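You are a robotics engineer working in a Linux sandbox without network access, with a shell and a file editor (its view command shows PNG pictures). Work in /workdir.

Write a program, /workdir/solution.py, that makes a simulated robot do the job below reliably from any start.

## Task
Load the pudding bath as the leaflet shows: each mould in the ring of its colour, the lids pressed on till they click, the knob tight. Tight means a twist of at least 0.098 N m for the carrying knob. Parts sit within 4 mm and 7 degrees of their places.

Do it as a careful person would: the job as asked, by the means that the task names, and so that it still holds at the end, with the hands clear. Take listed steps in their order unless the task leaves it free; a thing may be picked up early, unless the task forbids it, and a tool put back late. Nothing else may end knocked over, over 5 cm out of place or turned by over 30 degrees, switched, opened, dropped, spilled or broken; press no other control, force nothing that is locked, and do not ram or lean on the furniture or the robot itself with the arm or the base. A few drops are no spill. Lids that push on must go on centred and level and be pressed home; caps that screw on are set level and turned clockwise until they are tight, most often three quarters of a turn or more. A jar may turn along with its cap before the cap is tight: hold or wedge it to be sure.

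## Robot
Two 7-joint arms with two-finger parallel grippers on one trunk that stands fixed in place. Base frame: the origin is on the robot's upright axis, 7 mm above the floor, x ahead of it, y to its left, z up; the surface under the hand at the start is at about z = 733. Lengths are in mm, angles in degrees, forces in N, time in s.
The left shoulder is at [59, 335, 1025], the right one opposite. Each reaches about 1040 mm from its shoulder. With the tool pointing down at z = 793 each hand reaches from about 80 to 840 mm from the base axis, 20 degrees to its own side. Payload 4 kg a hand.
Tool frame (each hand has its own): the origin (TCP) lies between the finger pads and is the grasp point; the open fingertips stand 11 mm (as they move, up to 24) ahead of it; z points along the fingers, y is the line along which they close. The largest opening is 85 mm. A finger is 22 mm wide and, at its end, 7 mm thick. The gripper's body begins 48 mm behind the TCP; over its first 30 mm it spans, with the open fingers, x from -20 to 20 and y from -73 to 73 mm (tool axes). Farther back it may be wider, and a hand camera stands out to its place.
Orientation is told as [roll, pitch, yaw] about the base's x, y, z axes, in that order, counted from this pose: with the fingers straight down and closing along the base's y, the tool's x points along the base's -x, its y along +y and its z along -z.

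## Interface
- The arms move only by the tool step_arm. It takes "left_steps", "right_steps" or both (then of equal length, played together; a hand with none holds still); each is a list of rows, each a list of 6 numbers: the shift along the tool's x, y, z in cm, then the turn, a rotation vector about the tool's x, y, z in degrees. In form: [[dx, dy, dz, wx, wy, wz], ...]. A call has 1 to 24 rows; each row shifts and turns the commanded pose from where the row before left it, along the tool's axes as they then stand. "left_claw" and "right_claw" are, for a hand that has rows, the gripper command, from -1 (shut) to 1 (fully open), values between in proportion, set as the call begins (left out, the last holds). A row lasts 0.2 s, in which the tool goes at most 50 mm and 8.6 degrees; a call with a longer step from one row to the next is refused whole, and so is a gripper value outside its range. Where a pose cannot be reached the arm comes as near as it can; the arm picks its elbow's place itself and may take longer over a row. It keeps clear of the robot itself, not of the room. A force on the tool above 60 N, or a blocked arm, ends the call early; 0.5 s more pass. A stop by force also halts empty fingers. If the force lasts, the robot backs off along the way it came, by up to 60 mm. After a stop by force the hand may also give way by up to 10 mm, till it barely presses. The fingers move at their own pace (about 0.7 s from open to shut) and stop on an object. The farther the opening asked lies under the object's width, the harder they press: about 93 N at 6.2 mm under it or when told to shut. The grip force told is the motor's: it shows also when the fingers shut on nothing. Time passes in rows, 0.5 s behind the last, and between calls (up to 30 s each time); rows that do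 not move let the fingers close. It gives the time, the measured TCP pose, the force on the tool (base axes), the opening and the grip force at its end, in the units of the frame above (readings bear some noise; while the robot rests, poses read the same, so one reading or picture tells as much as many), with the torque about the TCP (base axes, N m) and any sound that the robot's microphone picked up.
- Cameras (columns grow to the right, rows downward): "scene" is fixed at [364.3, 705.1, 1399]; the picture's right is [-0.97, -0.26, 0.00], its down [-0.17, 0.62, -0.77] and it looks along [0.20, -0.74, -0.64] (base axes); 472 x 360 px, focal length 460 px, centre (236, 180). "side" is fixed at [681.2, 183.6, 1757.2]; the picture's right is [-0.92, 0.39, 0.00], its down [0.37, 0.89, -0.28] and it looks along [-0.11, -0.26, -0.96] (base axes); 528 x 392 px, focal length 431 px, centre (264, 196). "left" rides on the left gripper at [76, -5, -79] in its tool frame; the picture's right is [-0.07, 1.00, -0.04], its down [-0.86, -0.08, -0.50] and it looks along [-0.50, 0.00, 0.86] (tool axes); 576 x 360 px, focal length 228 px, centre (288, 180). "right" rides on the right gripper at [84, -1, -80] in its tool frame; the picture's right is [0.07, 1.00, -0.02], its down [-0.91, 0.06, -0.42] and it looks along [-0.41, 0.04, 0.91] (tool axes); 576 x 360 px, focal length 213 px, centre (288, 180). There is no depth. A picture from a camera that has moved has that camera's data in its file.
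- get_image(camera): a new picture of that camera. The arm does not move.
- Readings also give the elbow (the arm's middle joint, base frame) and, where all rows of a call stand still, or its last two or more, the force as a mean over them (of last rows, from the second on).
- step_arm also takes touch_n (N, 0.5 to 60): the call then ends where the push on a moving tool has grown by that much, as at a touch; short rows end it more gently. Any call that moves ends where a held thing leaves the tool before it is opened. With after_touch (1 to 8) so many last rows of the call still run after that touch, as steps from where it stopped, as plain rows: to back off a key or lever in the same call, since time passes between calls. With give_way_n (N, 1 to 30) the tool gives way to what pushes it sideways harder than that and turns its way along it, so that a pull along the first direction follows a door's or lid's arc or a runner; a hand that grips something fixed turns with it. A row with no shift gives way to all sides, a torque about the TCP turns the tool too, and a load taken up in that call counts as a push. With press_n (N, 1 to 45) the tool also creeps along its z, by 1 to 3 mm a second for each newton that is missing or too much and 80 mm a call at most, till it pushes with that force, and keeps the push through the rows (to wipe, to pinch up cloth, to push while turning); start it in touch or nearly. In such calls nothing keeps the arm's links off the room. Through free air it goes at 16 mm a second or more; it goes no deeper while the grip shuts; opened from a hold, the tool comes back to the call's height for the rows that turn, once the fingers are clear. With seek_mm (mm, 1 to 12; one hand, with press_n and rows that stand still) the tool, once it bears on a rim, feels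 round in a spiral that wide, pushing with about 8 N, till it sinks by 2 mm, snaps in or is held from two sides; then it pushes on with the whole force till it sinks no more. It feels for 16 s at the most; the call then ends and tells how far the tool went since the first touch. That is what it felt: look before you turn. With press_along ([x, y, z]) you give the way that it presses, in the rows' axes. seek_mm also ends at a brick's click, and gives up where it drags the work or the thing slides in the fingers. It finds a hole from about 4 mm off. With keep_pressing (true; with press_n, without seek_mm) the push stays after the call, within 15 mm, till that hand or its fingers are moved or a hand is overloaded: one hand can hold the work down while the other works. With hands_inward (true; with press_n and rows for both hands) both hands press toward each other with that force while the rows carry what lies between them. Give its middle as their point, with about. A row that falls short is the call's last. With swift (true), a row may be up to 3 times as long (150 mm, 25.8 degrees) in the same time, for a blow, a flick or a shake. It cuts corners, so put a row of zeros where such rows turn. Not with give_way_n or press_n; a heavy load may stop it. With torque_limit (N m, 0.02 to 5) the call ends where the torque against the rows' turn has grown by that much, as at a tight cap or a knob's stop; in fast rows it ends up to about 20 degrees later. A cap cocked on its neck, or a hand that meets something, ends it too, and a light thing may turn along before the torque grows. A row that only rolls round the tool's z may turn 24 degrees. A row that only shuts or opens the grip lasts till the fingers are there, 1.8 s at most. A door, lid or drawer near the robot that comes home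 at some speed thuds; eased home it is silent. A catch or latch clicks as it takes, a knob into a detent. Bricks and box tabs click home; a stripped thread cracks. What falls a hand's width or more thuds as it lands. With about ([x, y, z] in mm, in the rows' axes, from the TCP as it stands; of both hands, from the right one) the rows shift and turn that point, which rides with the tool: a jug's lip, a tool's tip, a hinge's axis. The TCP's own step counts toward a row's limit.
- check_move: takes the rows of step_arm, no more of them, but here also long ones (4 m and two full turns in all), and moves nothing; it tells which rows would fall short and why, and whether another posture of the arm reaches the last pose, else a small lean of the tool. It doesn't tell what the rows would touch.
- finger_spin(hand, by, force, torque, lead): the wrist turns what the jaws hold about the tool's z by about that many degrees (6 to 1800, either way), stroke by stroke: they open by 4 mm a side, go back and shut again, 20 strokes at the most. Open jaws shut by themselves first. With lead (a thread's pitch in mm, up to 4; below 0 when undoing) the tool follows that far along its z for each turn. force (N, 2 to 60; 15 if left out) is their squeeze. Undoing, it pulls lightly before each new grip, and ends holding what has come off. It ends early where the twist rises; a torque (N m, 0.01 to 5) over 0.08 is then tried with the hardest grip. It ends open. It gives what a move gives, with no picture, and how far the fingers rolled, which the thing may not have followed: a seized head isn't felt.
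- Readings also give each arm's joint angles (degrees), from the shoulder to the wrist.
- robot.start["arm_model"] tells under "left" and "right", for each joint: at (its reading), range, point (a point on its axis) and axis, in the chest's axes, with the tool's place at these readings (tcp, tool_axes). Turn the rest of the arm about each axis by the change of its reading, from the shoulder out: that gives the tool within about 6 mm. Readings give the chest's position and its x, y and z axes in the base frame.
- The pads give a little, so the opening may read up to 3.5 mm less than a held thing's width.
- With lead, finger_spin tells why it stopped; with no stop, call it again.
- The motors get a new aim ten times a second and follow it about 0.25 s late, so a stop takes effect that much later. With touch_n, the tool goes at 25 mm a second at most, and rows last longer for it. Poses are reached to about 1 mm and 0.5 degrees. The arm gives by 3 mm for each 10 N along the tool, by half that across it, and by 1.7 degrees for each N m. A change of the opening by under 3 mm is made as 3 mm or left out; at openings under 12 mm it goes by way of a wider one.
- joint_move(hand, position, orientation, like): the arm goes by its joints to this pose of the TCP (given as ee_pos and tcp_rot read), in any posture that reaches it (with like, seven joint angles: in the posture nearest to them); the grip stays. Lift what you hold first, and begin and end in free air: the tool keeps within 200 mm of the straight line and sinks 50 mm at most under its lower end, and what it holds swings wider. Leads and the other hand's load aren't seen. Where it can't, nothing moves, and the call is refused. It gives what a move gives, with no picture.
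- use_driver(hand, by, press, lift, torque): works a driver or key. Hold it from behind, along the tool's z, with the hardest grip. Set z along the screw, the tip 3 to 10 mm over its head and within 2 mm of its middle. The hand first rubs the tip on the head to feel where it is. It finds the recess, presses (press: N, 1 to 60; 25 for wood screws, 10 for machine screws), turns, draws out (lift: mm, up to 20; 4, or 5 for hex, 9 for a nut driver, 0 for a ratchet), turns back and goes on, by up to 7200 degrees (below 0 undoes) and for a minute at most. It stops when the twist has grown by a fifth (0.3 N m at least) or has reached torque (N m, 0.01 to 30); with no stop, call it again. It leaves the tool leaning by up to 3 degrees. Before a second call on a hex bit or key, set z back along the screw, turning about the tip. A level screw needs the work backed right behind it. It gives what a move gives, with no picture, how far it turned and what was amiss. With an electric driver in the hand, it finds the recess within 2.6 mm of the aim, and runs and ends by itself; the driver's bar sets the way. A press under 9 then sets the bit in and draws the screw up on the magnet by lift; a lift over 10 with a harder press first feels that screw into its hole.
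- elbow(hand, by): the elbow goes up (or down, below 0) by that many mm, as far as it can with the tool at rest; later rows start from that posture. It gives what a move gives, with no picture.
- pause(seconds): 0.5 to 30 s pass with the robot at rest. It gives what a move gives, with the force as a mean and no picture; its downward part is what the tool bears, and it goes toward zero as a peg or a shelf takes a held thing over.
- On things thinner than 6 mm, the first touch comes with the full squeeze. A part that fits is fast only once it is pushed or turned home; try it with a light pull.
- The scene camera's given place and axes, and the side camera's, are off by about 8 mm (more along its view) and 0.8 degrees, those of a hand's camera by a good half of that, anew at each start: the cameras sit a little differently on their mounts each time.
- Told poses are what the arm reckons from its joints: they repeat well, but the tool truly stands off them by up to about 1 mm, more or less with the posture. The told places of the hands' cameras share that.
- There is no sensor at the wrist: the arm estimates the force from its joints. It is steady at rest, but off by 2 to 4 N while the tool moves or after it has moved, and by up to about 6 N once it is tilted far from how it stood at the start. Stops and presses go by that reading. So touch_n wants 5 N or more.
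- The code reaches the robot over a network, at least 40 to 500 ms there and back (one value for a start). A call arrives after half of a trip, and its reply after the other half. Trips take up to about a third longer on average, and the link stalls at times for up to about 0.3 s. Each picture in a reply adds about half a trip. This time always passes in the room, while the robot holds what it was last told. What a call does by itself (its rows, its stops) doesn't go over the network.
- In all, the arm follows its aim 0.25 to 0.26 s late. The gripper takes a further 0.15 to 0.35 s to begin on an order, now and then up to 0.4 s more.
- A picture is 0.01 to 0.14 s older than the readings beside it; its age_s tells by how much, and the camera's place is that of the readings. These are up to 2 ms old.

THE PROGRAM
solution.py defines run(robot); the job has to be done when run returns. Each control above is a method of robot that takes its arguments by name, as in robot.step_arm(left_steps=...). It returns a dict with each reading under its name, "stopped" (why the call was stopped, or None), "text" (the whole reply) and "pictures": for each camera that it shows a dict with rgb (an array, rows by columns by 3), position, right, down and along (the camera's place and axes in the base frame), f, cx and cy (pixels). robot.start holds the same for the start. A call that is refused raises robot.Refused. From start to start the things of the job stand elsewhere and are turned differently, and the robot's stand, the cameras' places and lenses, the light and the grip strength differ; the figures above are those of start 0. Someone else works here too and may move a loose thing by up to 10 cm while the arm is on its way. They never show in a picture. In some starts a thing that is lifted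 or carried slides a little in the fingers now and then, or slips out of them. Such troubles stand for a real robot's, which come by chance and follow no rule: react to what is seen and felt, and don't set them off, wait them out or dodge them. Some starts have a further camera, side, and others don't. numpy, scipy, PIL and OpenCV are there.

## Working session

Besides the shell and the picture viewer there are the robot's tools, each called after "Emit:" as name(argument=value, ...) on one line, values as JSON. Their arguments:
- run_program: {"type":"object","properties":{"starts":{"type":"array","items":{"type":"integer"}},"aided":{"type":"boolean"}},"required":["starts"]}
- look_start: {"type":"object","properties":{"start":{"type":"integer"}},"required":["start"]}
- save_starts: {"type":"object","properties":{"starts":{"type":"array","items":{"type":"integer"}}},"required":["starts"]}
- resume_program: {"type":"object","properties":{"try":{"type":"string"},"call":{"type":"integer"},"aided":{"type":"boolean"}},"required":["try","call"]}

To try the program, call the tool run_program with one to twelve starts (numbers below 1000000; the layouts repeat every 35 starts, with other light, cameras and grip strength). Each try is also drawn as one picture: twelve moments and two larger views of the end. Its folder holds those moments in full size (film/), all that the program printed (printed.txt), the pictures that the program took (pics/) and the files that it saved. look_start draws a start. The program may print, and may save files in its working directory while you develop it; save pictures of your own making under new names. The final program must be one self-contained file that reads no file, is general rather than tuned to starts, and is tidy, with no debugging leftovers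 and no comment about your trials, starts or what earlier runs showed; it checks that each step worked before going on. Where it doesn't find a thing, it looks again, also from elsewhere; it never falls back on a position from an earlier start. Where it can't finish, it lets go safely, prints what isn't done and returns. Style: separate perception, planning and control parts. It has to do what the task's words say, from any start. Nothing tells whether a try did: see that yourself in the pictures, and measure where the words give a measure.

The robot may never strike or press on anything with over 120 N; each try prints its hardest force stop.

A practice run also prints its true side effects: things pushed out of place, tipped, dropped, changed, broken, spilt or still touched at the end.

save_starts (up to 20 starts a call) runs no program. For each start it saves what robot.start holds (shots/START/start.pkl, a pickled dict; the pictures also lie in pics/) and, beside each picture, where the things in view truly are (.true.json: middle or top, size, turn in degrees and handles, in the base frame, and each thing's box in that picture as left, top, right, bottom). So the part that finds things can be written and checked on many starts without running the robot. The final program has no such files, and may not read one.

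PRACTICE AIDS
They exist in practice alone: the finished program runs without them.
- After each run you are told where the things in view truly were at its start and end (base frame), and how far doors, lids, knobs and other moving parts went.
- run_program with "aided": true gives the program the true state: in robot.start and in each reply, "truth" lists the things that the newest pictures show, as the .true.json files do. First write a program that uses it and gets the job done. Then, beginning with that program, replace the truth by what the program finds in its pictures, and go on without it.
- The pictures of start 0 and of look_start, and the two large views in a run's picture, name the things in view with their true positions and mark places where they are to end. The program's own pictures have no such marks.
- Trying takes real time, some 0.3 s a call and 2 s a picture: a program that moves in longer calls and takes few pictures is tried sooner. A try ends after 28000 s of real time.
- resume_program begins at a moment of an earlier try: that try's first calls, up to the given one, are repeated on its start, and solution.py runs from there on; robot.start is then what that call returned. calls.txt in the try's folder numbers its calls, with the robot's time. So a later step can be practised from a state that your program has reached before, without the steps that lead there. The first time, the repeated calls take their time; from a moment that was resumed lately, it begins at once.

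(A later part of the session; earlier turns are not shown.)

View /workdir/dev/o6.png

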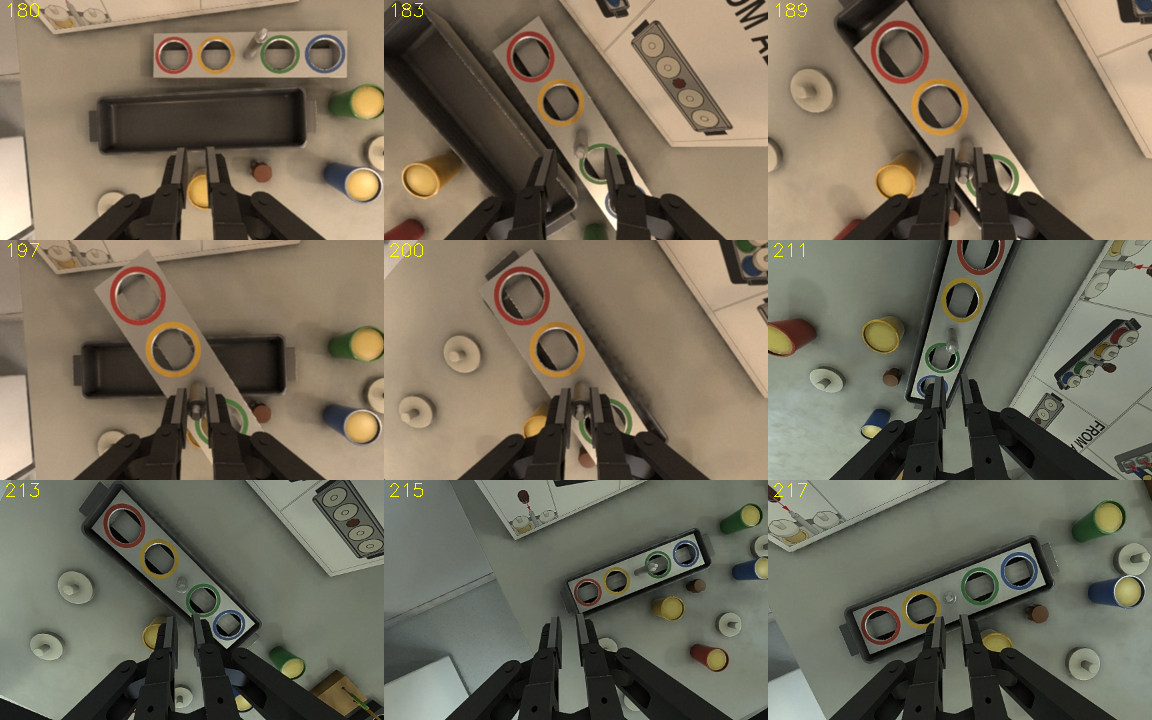

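Emit:
run_program(starts=[165,166,167,168,169,170,171,172,173,174,326,329])

```text
start 165: the program ran to its end; ended at 1238 s after 510 calls; force stops 0; side effects: none; picture: runs/060_start165/film.png
truly, at the start (base frame, mm): black iron pan middle [618.0, 62.0, 753.0], turned -88.0 degrees; mould rack middle [750.0, 39.0, 780.0], turned -99.0 degrees; red pudding mould middle [512.0, -42.0, 758.0], turned -53.0 degrees; yellow pudding mould middle [749.0, 323.0, 758.0], turned 0.0 degrees; green pudding mould middle [490.0, 91.0, 758.0], turned 31.0 degrees; blue pudding mould middle [401.0, -67.0, 758.0], turned -101.0 degrees; mould lid middle [474.0, 216.0, 747.0], turned 170.0 degrees; mould lid middle [678.0, 299.0, 747.0], turned -101.0 degrees; mould lid middle [418.0, -175.0, 747.0], turned -22.0 degrees; mould lid middle [728.0, -152.0, 747.0], turned -52.0 degrees; carrying knob middle [834.0, -185.0, 747.0], turned -129.0 degrees; lime pick middle [534.0, -259.0, 770.0], turned -96.0 degrees; lime pick middle [592.0, -265.0, 770.0], turned -96.0 degrees; tasting spoon middle [528.0, -316.0, 783.0], turned -96.0 degrees; tasting spoon middle [586.0, -322.0, 783.0], turned -96.0 degrees; lime pick middle [649.0, -274.0, 770.0], turned -96.0 degrees
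truly, at the end (base frame, mm): black iron pan middle [618.0, 62.0, 753.0], turned -88.0 degrees; mould rack middle [618.0, 61.0, 786.0], turned -88.0 degrees; red pudding mould middle [613.0, 172.0, 770.0], turned -33.0 degrees; yellow pudding mould middle [616.0, 109.0, 770.0], turned -43.0 degrees; green pudding mould middle [619.0, 15.0, 770.0], turned 21.0 degrees; blue pudding mould middle [623.0, -51.0, 770.0], turned -96.0 degrees; mould lid middle [616.0, 109.0, 800.0], turned 146.0 degrees; mould lid middle [613.0, 172.0, 800.0], turned -111.0 degrees; mould lid middle [623.0, -51.0, 800.0], turned -27.0 degrees; mould lid middle [619.0, 15.0, 800.0], turned -61.0 degrees; carrying knob middle [618.0, 61.0, 833.0], turned 55.0 degrees; orange pudding pot middle [485.0, -450.0, 758.0], turned -129.0 degrees; tasting spoon middle [528.0, -316.0, 783.0], turned -96.0 degrees; pink pudding pot middle [460.0, -543.0, 758.0], turned -150.0 degrees; lime pick middle [534.0, -259.0, 770.0], turned -96.0 degrees; tasting spoon middle [586.0, -322.0, 783.0], turned -96.0 degrees
The pudding bath is loaded.

start 166: the program ran to its end; ended at 1066 s after 545 calls; force stops 0; side effects: none; picture: runs/060_start166/film.png
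truly, at the start (base frame, mm): black iron pan middle [662.0, 33.0, 766.0], turned -90.0 degrees; mould rack middle [774.0, 49.0, 795.0], turned -87.0 degrees; red pudding mould middle [569.0, -19.0, 772.0], turned 138.0 degrees; yellow pudding mould middle [428.0, -76.0, 772.0], turned -133.0 degrees; green pudding mould middle [382.0, 105.0, 772.0], turned 48.0 degrees; blue pudding mould middle [563.0, 73.0, 772.0], turned 50.0 degrees; mould lid middle [860.0, -197.0, 759.0], turned 114.0 degrees; mould lid middle [468.0, 9.0, 759.0], turned 6.0 degrees; mould lid middle [511.0, -238.0, 759.0], turned 12.0 degrees; mould lid middle [754.0, -234.0, 759.0], turned -26.0 degrees; carrying knob middle [445.0, 208.0, 760.0], turned -167.0 degrees; lime pick middle [652.0, -282.0, 781.0], turned -41.0 degrees; lime pick middle [615.0, -324.0, 781.0], turned -41.0 degrees; lime pick middle [575.0, -369.0, 781.0], turned -41.0 degrees; tasting spoon middle [690.0, -318.0, 794.0], turned -41.0 degrees; tasting spoon middle [653.0, -360.0, 794.0], turned -41.0 degrees
truly, at the end (base frame, mm): black iron pan middle [662.0, 34.0, 766.0], turned -90.0 degrees; mould rack middle [662.0, 35.0, 801.0], turned -91.0 degrees; red pudding mould middle [662.0, 154.0, 785.0], turned 150.0 degrees; yellow pudding mould middle [663.0, 86.0, 785.0], turned -126.0 degrees; green pudding mould middle [661.0, -15.0, 785.0], turned 46.0 degrees; blue pudding mould middle [661.0, -83.0, 785.0], turned 51.0 degrees; mould lid middle [661.0, -15.0, 817.0], turned 121.0 degrees; mould lid middle [662.0, 154.0, 817.0], turned 28.0 degrees; mould lid middle [661.0, -83.0, 817.0], turned 14.0 degrees; mould lid middle [663.0, 86.0, 817.0], turned 98.0 degrees; carrying knob middle [662.0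, 35.0, 852.0], turned 27.0 degrees; lime pick middle [575.0, -369.0, 781.0], turned -41.0 degrees; tasting spoon middle [616.0, -402.0, 794.0], turned -41.0 degrees; orange pudding pot middle [549.0, -534.0, 770.0], turned -34.0 degrees; lime pick middle [615.0, -324.0, 781.0], turned -41.0 degrees; tasting spoon middle [653.0, -360.0, 794.0], turned -41.0 degrees
Mishap: the views of the rack do not agree.
The pudding bath is loaded.

start 167: the program ran to its end; ended at 1715 s after 752 calls; force stops 0; side effects: none; picture: runs/060_start167/film.png
truly, at the start (base frame, mm): black iron pan middle [640.0, -22.0, 767.0], turned -87.0 degrees; mould rack middle [757.0, 206.0, 793.0], turned 83.0 degrees; red pudding mould middle [458.0, 106.0, 771.0], turned -105.0 degrees; yellow pudding mould middle [461.0, -184.0, 771.0], turned -15.0 degrees; green pudding mould middle [526.0, -45.0, 771.0], turned 169.0 degrees; blue pudding mould middle [503.0, 296.0, 771.0], turned -37.0 degrees; mould lid middle [786.0, -72.0, 760.0], turned -129.0 degrees; mould lid middle [404.0, 194.0, 760.0], turned 14.0 degrees; mould lid middle [568.0, 264.0, 760.0], turned -89.0 degrees; mould lid middle [445.0, -75.0, 760.0], turned -143.0 degrees; carrying knob middle [724.0, -245.0, 761.0], turned -1.0 degrees; lime pick middle [571.0, -311.0, 783.0], turned -45.0 degrees; lime pick middle [530.0, -351.0, 783.0], turned -45.0 degrees; lime pick middle [611.0, -270.0, 783.0], turned -45.0 degrees; tasting spoon middle [609.0, -348.0, 797.0], turned -45.0 degrees; tasting spoon middle [568.0, -388.0, 797.0], turned -45.0 degrees
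truly, at the end (base frame, mm): black iron pan middle [640.0, -22.0, 767.0], turned -87.0 degrees; mould rack middle [640.0, -22.0, 799.0], turned -87.0 degrees; red pudding mould middle [634.0, 86.0, 784.0], turned -101.0 degrees; yellow pudding mould middle [639.0, 25.0, 784.0], turned 16.0 degrees; green pudding mould middle [643.0, -68.0, 784.0], turned 174.0 degrees; blue pudding mould middle [647.0, -131.0, 784.0], turned -34.0 degrees; mould lid middle [639.0, 25.0, 813.0], turned -114.0 degrees; mould lid middle [647.0, -131.0, 813.0], turned -18.0 degrees; mould lid middle [634.0, 86.0, 813.0], turned -105.0 degrees; mould lid middle [643.0, -68.0, 813.0], turned -140.0 degrees; carrying knob middle [640.0, -22.0, 846.0], turned 43.0 degrees; lime pick middle [530.0, -351.0, 783.0], turned -45.0 degrees; tasting spoon middle [568.0, -388.0, 797.0], turned -45.0 degrees; orange pudding pot middle [524.0, -459.0, 775.0], turned -135.0 degrees; lime pick middle [571.0, -311.0, 783.0], turned -45.0 degrees; tasting spoon middle [609.0, -348.0, 797.0], turned -45.0 degrees
Mishap: the rack slipped out of the fingers.
Mishap: the rack slipped out of the fingers.
The pudding bath is loaded.

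start 168: the program ran to its end; ended at 1112 s after 533 calls; force stops 0; side effects: none; picture: runs/060_start168/film.png
truly, at the start (base frame, mm): black iron pan middle [676.0, 24.0, 754.0], turned -86.0 degrees; mould rack middle [789.0, 29.0, 783.0], turned -84.0 degrees; red pudding mould middle [445.0, 46.0, 759.0], turned 15.0 degrees; yellow pudding mould middle [569.0, 43.0, 759.0], turned -157.0 degrees; green pudding mould middle [515.0, -106.0, 759.0], turned 47.0 degrees; blue pudding mould middle [727.0, 280.0, 759.0], turned 65.0 degrees; mould lid middle [552.0, 214.0, 747.0], turned 128.0 degrees; mould lid middle [483.0, 276.0, 747.0], turned 25.0 degrees; mould lid middle [639.0, -208.0, 747.0], turned 84.0 degrees; mould lid middle [853.0, -272.0, 747.0], turned 20.0 degrees; carrying knob middle [771.0, -222.0, 748.0], turned 126.0 degrees; lime pick middle [667.0, -334.0, 768.0], turned -76.0 degrees; tasting spoon middle [678.0, -387.0, 781.0], turned -76.0 degrees; lime pick middle [719.0, -323.0, 768.0], turned -76.0 degrees; tasting spoon middle [732.0, -374.0, 781.0], turned -76.0 degrees; orange pudding pot middle [590.0, -497.0, 760.0], turned -93.0 degrees
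truly, at the end (base frame, mm): black iron pan middle [676.0, 24.0, 754.0], turned -86.0 degrees; mould rack middle [675.0, 24.0, 789.0], turned -87.0 degrees; red pudding mould middle [668.0, 144.0, 772.0], turned 26.0 degrees; yellow pudding mould middle [671.0, 75.0, 772.0], turned -169.0 degrees; green pudding mould middle [678.0, -27.0, 772.0], turned 64.0 degrees; blue pudding mould middle [683.0, -95.0, 772.0], turned 72.0 degrees; mould lid middle [668.0, 144.0, 805.0], turned 128.0 degrees; mould lid middle [671.0, 75.0, 805.0], turned -11.0 degrees; mould lid middle [678.0, -27.0, 805.0], turned 110.0 degrees; mould lid middle [683.0, -95.0, 805.0], turned 71.0 degrees; carrying knob middle [675.0, 24.0, 840.0], turned -87.0 degrees; orange pudding pot middle [590.0, -497.0, 760.0], turned -93.0 degrees; lime pick middle [667.0, -334.0, 768.0], turned -76.0 degrees; pink pudding pot middle [593.0, -570.0, 760.0], turned -91.0 degrees; tasting spoon middle [678.0, -387.0, 781.0], turned -76.0 degrees; lime pick middle [719.0, -323.0, 768.0], turned -76.0 degrees
The pudding bath is loaded.

start 169: the program ran to its end; ended at 1031 s after 486 calls; force stops 0; side effects: none; picture: runs/060_start169/film.png
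truly, at the start (base frame, mm): black iron pan middle [674.0, 23.0, 765.0], turned -81.0 degrees; mould rack middle [800.0, 11.0, 792.0], turned -91.0 degrees; red pudding mould middle [573.0, -124.0, 770.0], turned 69.0 degrees; yellow pudding mould middle [545.0, 128.0, 770.0], turned 107.0 degrees; green pudding mould middle [444.0, -267.0, 770.0], turned 46.0 degrees; blue pudding mould middle [488.0, 171.0, 770.0], turned -92.0 degrees; mould lid middle [565.0, 251.0, 759.0], turned 110.0 degrees; mould lid middle [735.0, -197.0, 759.0], turned -91.0 degrees; mould lid middle [527.0, -257.0, 759.0], turned 176.0 degrees; mould lid middle [628.0, -289.0, 759.0], turned 9.0 degrees; carrying knob middle [461.0, 0.0, 759.0], turned -4.0 degrees; lime pick middle [575.0, -372.0, 779.0], turned -94.0 degrees; tasting spoon middle [573.0, -423.0, 792.0], turned -94.0 degrees; lime pick middle [629.0, -376.0, 779.0], turned -94.0 degrees; tasting spoon middle [627.0, -426.0, 792.0], turned -94.0 degrees; lime pick middle [683.0, -379.0, 779.0], turned -94.0 degrees
truly, at the end (base frame, mm): black iron pan middle [674.0, 23.0, 765.0], turned -81.0 degrees; mould rack middle [673.0, 23.0, 798.0], turned -82.0 degrees; red pudding mould middle [657.0, 134.0, 782.0], turned 90.0 degrees; yellow pudding mould middle [668.0, 69.0, 782.0], turned 102.0 degrees; green pudding mould middle [681.0, -23.0, 782.0], turned 92.0 degrees; blue pudding mould middle [690.0, -86.0, 782.0], turned -91.0 degrees; mould lid middle [657.0, 134.0, 812.0], turned 101.0 degrees; mould lid middle [668.0, 69.0, 812.0], turned -48.0 degrees; mould lid middle [690.0, -86.0, 812.0], turned -174.0 degrees; mould lid middle [681.0, -23.0, 812.0], turned 55.0 degrees; carrying knob middle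 [673.0, 23.0, 845.0], turned 88.0 degrees; lime pick middle [575.0, -372.0, 779.0], turned -94.0 degrees; orange pudding pot middle [529.0, -524.0, 771.0], turned -152.0 degrees; tasting spoon middle [627.0, -426.0, 792.0], turned -94.0 degrees; lime pick middle [629.0, -376.0, 779.0], turned -94.0 degrees; spoon caddy middle [629.0, -398.0, 756.0], turned -94.0 degrees
The pudding bath is loaded.

start 170: the program ran to its end; ended at 968 s after 462 calls; force stops 0; side effects: none; picture: runs/060_start170/film.png
truly, at the start (base frame, mm): black iron pan middle [639.0, 11.0, 758.0], turned -93.0 degrees; mould rack middle [751.0, 26.0, 787.0], turned -88.0 degrees; red pudding mould middle [341.0, -68.0, 763.0], turned 177.0 degrees; yellow pudding mould middle [377.0, 51.0, 763.0], turned 67.0 degrees; green pudding mould middle [530.0, 197.0, 763.0], turned -61.0 degrees; blue pudding mould middle [663.0, 251.0, 763.0], turned 74.0 degrees; mould lid middle [715.0, -213.0, 751.0], turned 62.0 degrees; mould lid middle [498.0, 109.0, 751.0], turned -162.0 degrees; mould lid middle [462.0, -166.0, 751.0], turned 117.0 degrees; mould lid middle [556.0, -264.0, 751.0], turned -73.0 degrees; carrying knob middle [550.0, 40.0, 752.0], turned 100.0 degrees; lime pick middle [579.0, -375.0, 772.0], turned -88.0 degrees; tasting spoon middle [580.0, -428.0, 785.0], turned -88.0 degrees; lime pick middle [632.0, -375.0, 772.0], turned -88.0 degrees; orange pudding pot middle [452.0, -490.0, 763.0], turned -75.0 degrees; tasting spoon middle [635.0, -426.0, 785.0], turned -88.0 degrees
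truly, at the end (base frame, mm): black iron pan middle [639.0, 11.0, 758.0], turned -93.0 degrees; mould rack middle [639.0, 11.0, 792.0], turned -94.0 degrees; red pudding mould middle [645.0, 128.0, 776.0], turned -155.0 degrees; yellow pudding mould middle [643.0, 60.0, 776.0], turned 62.0 degrees; green pudding mould middle [635.0, -39.0, 776.0], turned -95.0 degrees; blue pudding mould middle [633.0, -105.0, 776.0], turned 34.0 degrees; mould lid middle [643.0, 60.0, 808.0], turned 105.0 degrees; mould lid middle [645.0, 128.0, 808.0], turned -163.0 degrees; mould lid middle [635.0, -39.0, 808.0], turned 124.0 degrees; mould lid middle [633.0, -105.0, 808.0], turned -64.0 degrees; carrying knob middle [639.0, 11.0, 842.0], turned -169.0 degrees; orange pudding pot middle [452.0, -490.0, 763.0], turned -75.0 degrees; tasting spoon middle [580.0, -428.0, 785.0], turned -88.0 degrees; lime pick middle [579.0, -375.0, 772.0], turned -88.0 degrees; lime pick middle [632.0, -375.0, 772.0], turned -88.0 degrees; tasting spoon middle [635.0, -426.0, 785.0], turned -88.0 degrees
The pudding bath is loaded.

start 171: the program ran to its end; ended at 1063 s after 464 calls; force stops 0; side effects: none; picture: runs/060_start171/film.png
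truly, at the start (base frame, mm): black iron pan middle [611.0, -20.0, 750.0], turned -69.0 degrees; mould rack middle [747.0, 13.0, 777.0], turned 97.0 degrees; red pudding mould middle [642.0, 221.0, 754.0], turned 16.0 degrees; yellow pudding mould middle [504.0, -77.0, 754.0], turned -134.0 degrees; green pudding mould middle [435.0, -146.0, 754.0], turned 76.0 degrees; blue pudding mould middle [445.0, 19.0, 754.0], turned -179.0 degrees; mould lid middle [371.0, 86.0, 743.0], turned -44.0 degrees; mould lid middle [450.0, 181.0, 743.0], turned 72.0 degrees; mould lid middle [571.0, -322.0, 743.0], turned 14.0 degrees; mould lid middle [721.0, -255.0, 743.0], turned -163.0 degrees; carrying knob middle [650.0, -338.0, 744.0], turned 144.0 degrees; lime pick middle [590.0, -429.0, 765.0], turned -71.0 degrees; lime pick middle [642.0, -413.0, 765.0], turned -71.0 degrees; lime pick middle [695.0, -395.0, 765.0], turned -71.0 degrees; tasting spoon middle [605.0, -481.0, 778.0], turned -71.0 degrees; tasting spoon middle [659.0, -463.0, 778.0], turned -71.0 degrees
truly, at the end (base frame, mm): black iron pan middle [611.0, -20.0, 750.0], turned -70.0 degrees; mould rack middle [611.0, -20.0, 782.0], turned -71.0 degrees; red pudding mould middle [572.0, 86.0, 767.0], turned 7.0 degrees; yellow pudding mould middle [595.0, 26.0, 767.0], turned -126.0 degrees; green pudding mould middle [627.0, -65.0, 767.0], turned 109.0 degrees; blue pudding mould middle [649.0, -126.0, 767.0], turned -161.0 degrees; mould lid middle [595.0, 26.0, 797.0], turned -35.0 degrees; mould lid middle [572.0, 86.0, 797.0], turned 64.0 degrees; mould lid middle [649.0, -126.0, 797.0], turned 31.0 degrees; mould lid middle [627.0, -65.0, 797.0], turned -169.0 degrees; carrying knob middle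 [611.0, -20.0, 831.0], turned -180.0 degrees; lime pick middle [590.0, -429.0, 765.0], turned -71.0 degrees; tasting spoon middle [605.0, -481.0, 778.0], turned -71.0 degrees; lime pick middle [642.0, -413.0, 765.0], turned -71.0 degrees; orange pudding pot middle [550.0, -586.0, 756.0], turned -68.0 degrees; tasting spoon middle [659.0, -463.0, 778.0], turned -71.0 degrees
The pudding bath is loaded.

start 172: the program ran to its end; ended at 892 s after 465 calls; force stops 0; side effects: wb green on the floor; picture: runs/060_start172/film.png
truly, at the start (base frame, mm): black iron pan middle [595.0, 131.0, 755.0], turned -79.0 degrees; mould rack middle [727.0, 142.0, 781.0], turned -93.0 degrees; red pudding mould middle [413.0, 241.0, 759.0], turned -70.0 degrees; yellow pudding mould middle [390.0, 46.0, 759.0], turned 106.0 degrees; green pudding mould middle [478.0, -84.0, 759.0], turned -82.0 degrees; blue pudding mould middle [499.0, 23.0, 759.0], turned -63.0 degrees; mould lid middle [414.0, -45.0, 748.0], turned 153.0 degrees; mould lid middle [411.0, 316.0, 748.0], turned 106.0 degrees; mould lid middle [730.0, -151.0, 748.0], turned 11.0 degrees; mould lid middle [593.0, -148.0, 748.0], turned 76.0 degrees; carrying knob middle [475.0, 126.0, 749.0], turned 98.0 degrees; lime pick middle [542.0, -237.0, 769.0], turned -112.0 degrees; tasting spoon middle [522.0, -286.0, 781.0], turned -112.0 degrees; lime pick middle [592.0, -257.0, 769.0], turned -112.0 degrees; tasting spoon middle [572.0, -306.0, 781.0], turned -112.0 degrees; lime pick middle [641.0, -277.0, 769.0], turned -112.0 degrees
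truly, at the end (base frame, mm): black iron pan middle [595.0, 131.0, 755.0], turned -79.0 degrees; mould rack middle [595.0, 132.0, 787.0], turned -78.0 degrees; red pudding mould middle [573.0, 239.0, 771.0], turned -70.0 degrees; yellow pudding mould middle [586.0, 178.0, 771.0], turned 110.0 degrees; green pudding mould middle [723.0, -808.0, 18.0], turned 109.0 degrees; blue pudding mould middle [496.0, 33.0, 759.0], turned -106.0 degrees; mould lid middle [414.0, -45.0, 748.0], turned 153.0 degrees; mould lid middle [411.0, 316.0, 748.0], turned 106.0 degrees; mould lid middle [730.0, -151.0, 748.0], turned 11.0 degrees; mould lid middle [593.0, -148.0, 748.0], turned 76.0 degrees; carrying knob middle [475.0, 126.0, 749.0], turned 98.0 degrees; orange pudding pot middle [473.0, -464.0, 762.0], turned -54.0 degrees; tasting spoon middle [522.0, -286.0, 781.0], turned -112.0 degrees; pink pudding pot middle [496.0, -528.0, 762.0], turned -103.0 degrees; tasting spoon middle [572.0, -306.0, 781.0], turned -112.0 degrees; lime pick middle [542.0, -237.0, 769.0], turned -112.0 degrees
Mishap: the green mould slipped out of the fingers.
Mishap: no green mould is to be seen.
Mishap: no green mould is to be seen.
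Mishap: no green mould is to be seen.
Mishap: no green mould is to be seen.
Mishap: no green mould is to be seen.
Mishap: no green mould is to be seen.
Mishap: no green mould is to be seen.
Not done: green mould into its ring; blue mould into its ring; lid onto the red mould; lid onto the yellow mould; lid onto the green mould; lid onto the blue mould; knob onto the post; knob tight; rack square in the pan.

start 173: the program ran to its end; ended at 867 s after 448 calls; force stops 0; side effects: none; picture: runs/060_start173/film.png
truly, at the start (base frame, mm): black iron pan middle [606.0, 82.0, 757.0], turned -97.0 degrees; mould rack middle [729.0, 68.0, 787.0], turned -88.0 degrees; red pudding mould middle [716.0, 272.0, 763.0], turned 33.0 degrees; yellow pudding mould middle [329.0, 17.0, 763.0], turned 151.0 degrees; green pudding mould middle [383.0, 119.0, 763.0], turned -43.0 degrees; blue pudding mould middle [435.0, 45.0, 763.0], turned 0.0 degrees; mould lid middle [517.0, 201.0, 750.0], turned -174.0 degrees; mould lid middle [548.0, 359.0, 750.0], turned -168.0 degrees; mould lid middle [875.0, -203.0, 750.0], turned -60.0 degrees; mould lid middle [628.0, -150.0, 750.0], turned -22.0 degrees; carrying knob middle [749.0, -168.0, 751.0], turned -76.0 degrees; lime pick middle [510.0, -275.0, 771.0], turned -76.0 degrees; lime pick middle [563.0, -262.0, 771.0], turned -76.0 degrees; tasting spoon middle [523.0, -324.0, 783.0], turned -76.0 degrees; lime pick middle [616.0, -249.0, 771.0], turned -76.0 degrees; tasting spoon middle [576.0, -311.0, 783.0], turned -76.0 degrees
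truly, at the end (base frame, mm): black iron pan middle [606.0, 82.0, 757.0], turned -97.0 degrees; mould rack middle [605.0, 81.0, 793.0], turned -97.0 degrees; red pudding mould middle [619.0, 201.0, 776.0], turned -11.0 degrees; yellow pudding mould middle [612.0, 131.0, 776.0], turned 150.0 degrees; green pudding mould middle [599.0, 31.0, 776.0], turned -53.0 degrees; blue pudding mould middle [591.0, -39.0, 776.0], turned -1.0 degrees; mould lid middle [619.0, 201.0, 808.0], turned -170.0 degrees; mould lid middle [612.0, 131.0, 808.0], turned 152.0 degrees; mould lid middle [591.0, -39.0, 808.0], turned -50.0 degrees; mould lid middle [599.0, 31.0, 808.0], turned -39.0 degrees; carrying knob middle [605.0, 81.0, 844.0], turned -133.0 degrees; tasting spoon middle [523.0, -324.0, 783.0], turned -76.0 degrees; orange pudding pot middle [493.0, -450.0, 762.0], turned -42.0 degrees; lime pick middle [510.0, -275.0, 771.0], turned -76.0 degrees; spoon caddy middle [569.0, -284.0, 747.0], turned -76.0 degrees; pink pudding pot middle [518.0, -603.0, 762.0], turned -70.0 degrees
The pudding bath is loaded.

start 174: the program ran to its end; ended at 873 s after 471 calls; force stops 0; side effects: none; picture: runs/060_start174/film.png
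truly, at the start (base frame, mm): black iron pan middle [661.0, -3.0, 761.0], turned 89.0 degrees; mould rack middle [775.0, 87.0, 789.0], turned -88.0 degrees; red pudding mould middle [441.0, -185.0, 766.0], turned 26.0 degrees; yellow pudding mould middle [476.0, 39.0, 766.0], turned -85.0 degrees; green pudding mould middle [626.0, 218.0, 766.0], turned 115.0 degrees; blue pudding mould middle [656.0, 330.0, 766.0], turned -130.0 degrees; mould lid middle [808.0, -266.0, 754.0], turned 64.0 degrees; mould lid middle [418.0, 316.0, 754.0], turned 84.0 degrees; mould lid middle [522.0, -32.0, 754.0], turned 85.0 degrees; mould lid middle [567.0, -163.0, 754.0], turned 11.0 degrees; carrying knob middle [547.0, 91.0, 755.0], turned 85.0 degrees; lime pick middle [565.0, -301.0, 775.0], turned -79.0 degrees; lime pick middle [618.0, -290.0, 775.0], turned -78.0 degrees; tasting spoon middle [576.0, -350.0, 787.0], turned -79.0 degrees; tasting spoon middle [629.0, -340.0, 787.0], turned -79.0 degrees; lime pick middle [672.0, -279.0, 775.0], turned -79.0 degrees
truly, at the end (base frame, mm): black iron pan middle [661.0, -3.0, 761.0], turned 89.0 degrees; mould rack middle [661.0, -3.0, 795.0], turned -91.0 degrees; red pudding mould middle [662.0, 114.0, 779.0], turned 55.0 degrees; yellow pudding mould middle [662.0, 47.0, 779.0], turned -91.0 degrees; green pudding mould middle [661.0, -52.0, 779.0], turned 92.0 degrees; blue pudding mould middle [660.0, -119.0, 779.0], turned -178.0 degrees; mould lid middle [661.0, -52.0, 810.0], turned 89.0 degrees; mould lid middle [660.0, -119.0, 810.0], turned 56.0 degrees; mould lid middle [662.0, 114.0, 810.0], turned 103.0 degrees; mould lid middle [662.0, 47.0, 810.0], turned 32.0 degrees; carrying knob middle [661.0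, -3.0, 845.0], turned 87.0 degrees; orange pudding pot middle [534.0, -450.0, 765.0], turned -93.0 degrees; tasting spoon middle [576.0, -350.0, 787.0], turned -79.0 degrees; lime pick middle [565.0, -301.0, 775.0], turned -79.0 degrees; tasting spoon middle [629.0, -340.0, 787.0], turned -79.0 degrees; lime pick middle [618.0, -290.0, 775.0], turned -78.0 degrees
The pudding bath is loaded.

start 326: the program ran to its end; ended at 1268 s after 681 calls; force stops 0; side effects: none; picture: runs/060_start326/film.png
truly, at the start (base frame, mm): black iron pan middle [670.0, -38.0, 754.0], turned -84.0 degrees; mould rack middle [774.0, -3.0, 782.0], turned -88.0 degrees; red pudding mould middle [482.0, -182.0, 759.0], turned 42.0 degrees; yellow pudding mould middle [408.0, -265.0, 759.0], turned -68.0 degrees; green pudding mould middle [530.0, 207.0, 759.0], turned 105.0 degrees; blue pudding mould middle [435.0, 87.0, 759.0], turned -157.0 degrees; mould lid middle [440.0, -52.0, 747.0], turned -132.0 degrees; mould lid middle [621.0, 224.0, 747.0], turned 61.0 degrees; mould lid middle [556.0, -274.0, 747.0], turned -106.0 degrees; mould lid middle [779.0, -284.0, 747.0], turned -91.0 degrees; carrying knob middle [549.0, 65.0, 747.0], turned 62.0 degrees; lime pick middle [587.0, -418.0, 767.0], turned -55.0 degrees; lime pick middle [632.0, -386.0, 767.0], turned -55.0 degrees; lime pick middle [676.0, -356.0, 767.0], turned -55.0 degrees; tasting spoon middle [618.0, -462.0, 780.0], turned -55.0 degrees; tasting spoon middle [663.0, -431.0, 780.0], turned -55.0 degrees
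truly, at the end (base frame, mm): black iron pan middle [670.0, -38.0, 754.0], turned -84.0 degrees; mould rack middle [668.0, -38.0, 788.0], turned -84.0 degrees; red pudding mould middle [656.0, 77.0, 771.0], turned 68.0 degrees; yellow pudding mould middle [662.0, 11.0, 771.0], turned -29.0 degrees; green pudding mould middle [673.0, -86.0, 771.0], turned 106.0 degrees; blue pudding mould middle [681.0, -154.0, 771.0], turned -162.0 degrees; mould lid middle [662.0, 11.0, 803.0], turned -123.0 degrees; mould lid middle [656.0, 77.0, 803.0], turned 47.0 degrees; mould lid middle [681.0, -154.0, 803.0], turned -100.0 degrees; mould lid middle [673.0, -86.0, 803.0], turned -59.0 degrees; carrying knob middle [668.0, -38.0, 837.0], turned 40.0 degrees; lime pick middle [587.0, -418.0, 767.0], turned -55.0 degrees; tasting spoon middle [618.0, -462.0, 780.0], turned -55.0 degrees; lime pick middle [632.0, -386.0, 767.0], turned -55.0 degrees; tasting spoon middle [663.0, -431.0, 780.0], turned -55.0 degrees; orange pudding pot middle [568.0, -584.0, 760.0], turned -94.0 degrees
Mishap: the views of the rack do not agree.
The pudding bath is loaded.

start 329: the program ran to its end; ended at 1058 s after 564 calls; force stops 0; side effects: none; picture: runs/060_start329/film.png
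truly, at the start (base frame, mm): black iron pan middle [727.0, 64.0, 766.0], turned -85.0 degrees; mould rack middle [835.0, 43.0, 795.0], turned -87.0 degrees; red pudding mould middle [605.0, -51.0, 771.0], turned -79.0 degrees; yellow pudding mould middle [841.0, 251.0, 771.0], turned 138.0 degrees; green pudding mould middle [631.0, 17.0, 771.0], turned -97.0 degrees; blue pudding mould middle [588.0, 100.0, 771.0], turned 120.0 degrees; mould lid middle [559.0, 219.0, 759.0], turned 148.0 degrees; mould lid middle [736.0, 350.0, 759.0], turned -36.0 degrees; mould lid middle [514.0, -78.0, 759.0], turned -11.0 degrees; mould lid middle [612.0, -191.0, 759.0], turned -45.0 degrees; carrying knob middle [756.0, -202.0, 760.0], turned -147.0 degrees; lime pick middle [620.0, -285.0, 779.0], turned -96.0 degrees; tasting spoon middle [617.0, -335.0, 791.0], turned -96.0 degrees; lime pick middle [677.0, -291.0, 779.0], turned -96.0 degrees; tasting spoon middle [670.0, -341.0, 791.0], turned -96.0 degrees; lime pick middle [727.0, -293.0, 779.0], turned -96.0 degrees
truly, at the end (base frame, mm): black iron pan middle [727.0, 65.0, 766.0], turned -86.0 degrees; mould rack middle [727.0, 63.0, 801.0], turned -87.0 degrees; red pudding mould middle [719.0, 183.0, 784.0], turned -24.0 degrees; yellow pudding mould middle [723.0, 114.0, 784.0], turned 100.0 degrees; green pudding mould middle [729.0, 12.0, 784.0], turned -122.0 degrees; blue pudding mould middle [735.0, -58.0, 784.0], turned 133.0 degrees; mould lid middle [719.0, 183.0, 817.0], turned 143.0 degrees; mould lid middle [723.0, 114.0, 817.0], turned -59.0 degrees; mould lid middle [729.0, 12.0, 817.0], turned -17.0 degrees; mould lid middle [735.0, -58.0, 817.0], turned -23.0 degrees; carrying knob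 middle [727.0, 63.0, 852.0], turned -154.0 degrees; orange pudding pot middle [555.0, -465.0, 772.0], turned -107.0 degrees; pink pudding pot middle [538.0, -548.0, 772.0], turned -45.0 degrees; tasting spoon middle [617.0, -335.0, 791.0], turned -96.0 degrees; lime pick middle [620.0, -285.0, 779.0], turned -96.0 degrees; tasting spoon middle [670.0, -341.0, 791.0], turned -96.0 degrees
The pudding bath is loaded.
```

```bash
cd /workdir; ls; ls runs | tail -30; ls runs/060_start172; cat runs/060_start172/printed.txt; head -80 runs/060_start172/calls.txt
```

```text
dev
pics
runs
shots
solution.py
start0
057_start112
057_start291
057_start4
057_start51
057_start52
057_start7
058_start161
058_start162
058_start163
058_start164
058_start317
058_start318
058_start319
058_start320
058_start321
058_start322
058_start323
058_start324
060_start165
060_start166
060_start167
060_start168
060_start169
060_start170
060_start171
060_start172
060_start173
060_start174
060_start326
060_start329
calls.txt
film
film.png
pics
printed.txt
solution.py
Mishap: the green mould slipped out of the fingers.
Mishap: no green mould is to be seen.
Mishap: no green mould is to be seen.
Mishap: no green mould is to be seen.
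Mishap: no green mould is to be seen.
Mishap: no green mould is to be seen.
Mishap: no green mould is to be seen.
Mishap: no green mould is to be seen.
Not done: green mould into its ring; blue mould into its ring; lid onto the red mould; lid onto the yellow mould; lid onto the green mould; lid onto the blue mould; knob onto the post; knob tight; rack square in the pan.
1 3.2 s step_arm
2 6.3 s step_arm
3 9.6 s step_arm
4 12.7 s step_arm
5 15.2 s step_arm
6 15.3 s get_image
7 17.4 s step_arm
8 17.5 s get_image
9 19.7 s step_arm
10 19.9 s get_image
11 21.7 s step_arm
12 21.9 s get_image
13 23.7 s step_arm
14 23.8 s get_image
15 25.4 s step_arm
16 25.6 s get_image
17 27.4 s step_arm
18 27.6 s get_image
19 30.1 s step_arm
20 30.3 s get_image
21 32.7 s step_arm
22 35.0 s step_arm
23 35.2 s get_image
24 37.2 s step_arm
25 37.4 s get_image
26 39.5 s step_arm
27 39.7 s get_image
28 41.5 s step_arm
29 41.7 s get_image
30 43.5 s step_arm
31 43.7 s get_image
32 45.3 s step_arm
33 45.4 s get_image
34 47.2 s step_arm
35 47.4 s get_image
36 50.2 s step_arm
37 50.4 s get_image
38 57.1 s step_arm
39 61.2 s step_arm
40 61.4 s get_image
41 64.4 s step_arm
42 64.5 s get_image
43 67.5 s step_arm
44 67.7 s get_image
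45 69.9 s step_arm
46 70.1 s get_image
47 72.3 s step_arm
48 72.4 s get_image
49 75.4 s step_arm
50 75.6 s get_image
51 78.6 s step_arm
52 78.8 s get_image
53 87.4 s step_arm
54 90.3 s step_arm
55 90.4 s get_image
56 105.2 s step_arm
57 105.3 s get_image
58 107.5 s step_arm
59 111.6 s step_arm
60 113.1 s step_arm
61 114.8 s step_arm
62 117.5 s step_arm
63 117.7 s get_image
64 119.0 s step_arm
65 120.4 s step_arm
66 121.9 s step_arm
67 125.4 s step_arm
68 126.8 s step_arm
69 128.1 s step_arm
70 130.0 s step_arm
71 132.9 s step_arm
72 136.8 s step_arm
73 137.0 s get_image
74 140.0 s step_arm
75 140.2 s get_image
76 143.2 s step_arm
77 143.4 s get_image
78 145.6 s step_arm
79 145.7 s get_image
80 147.5 s step_arm
```

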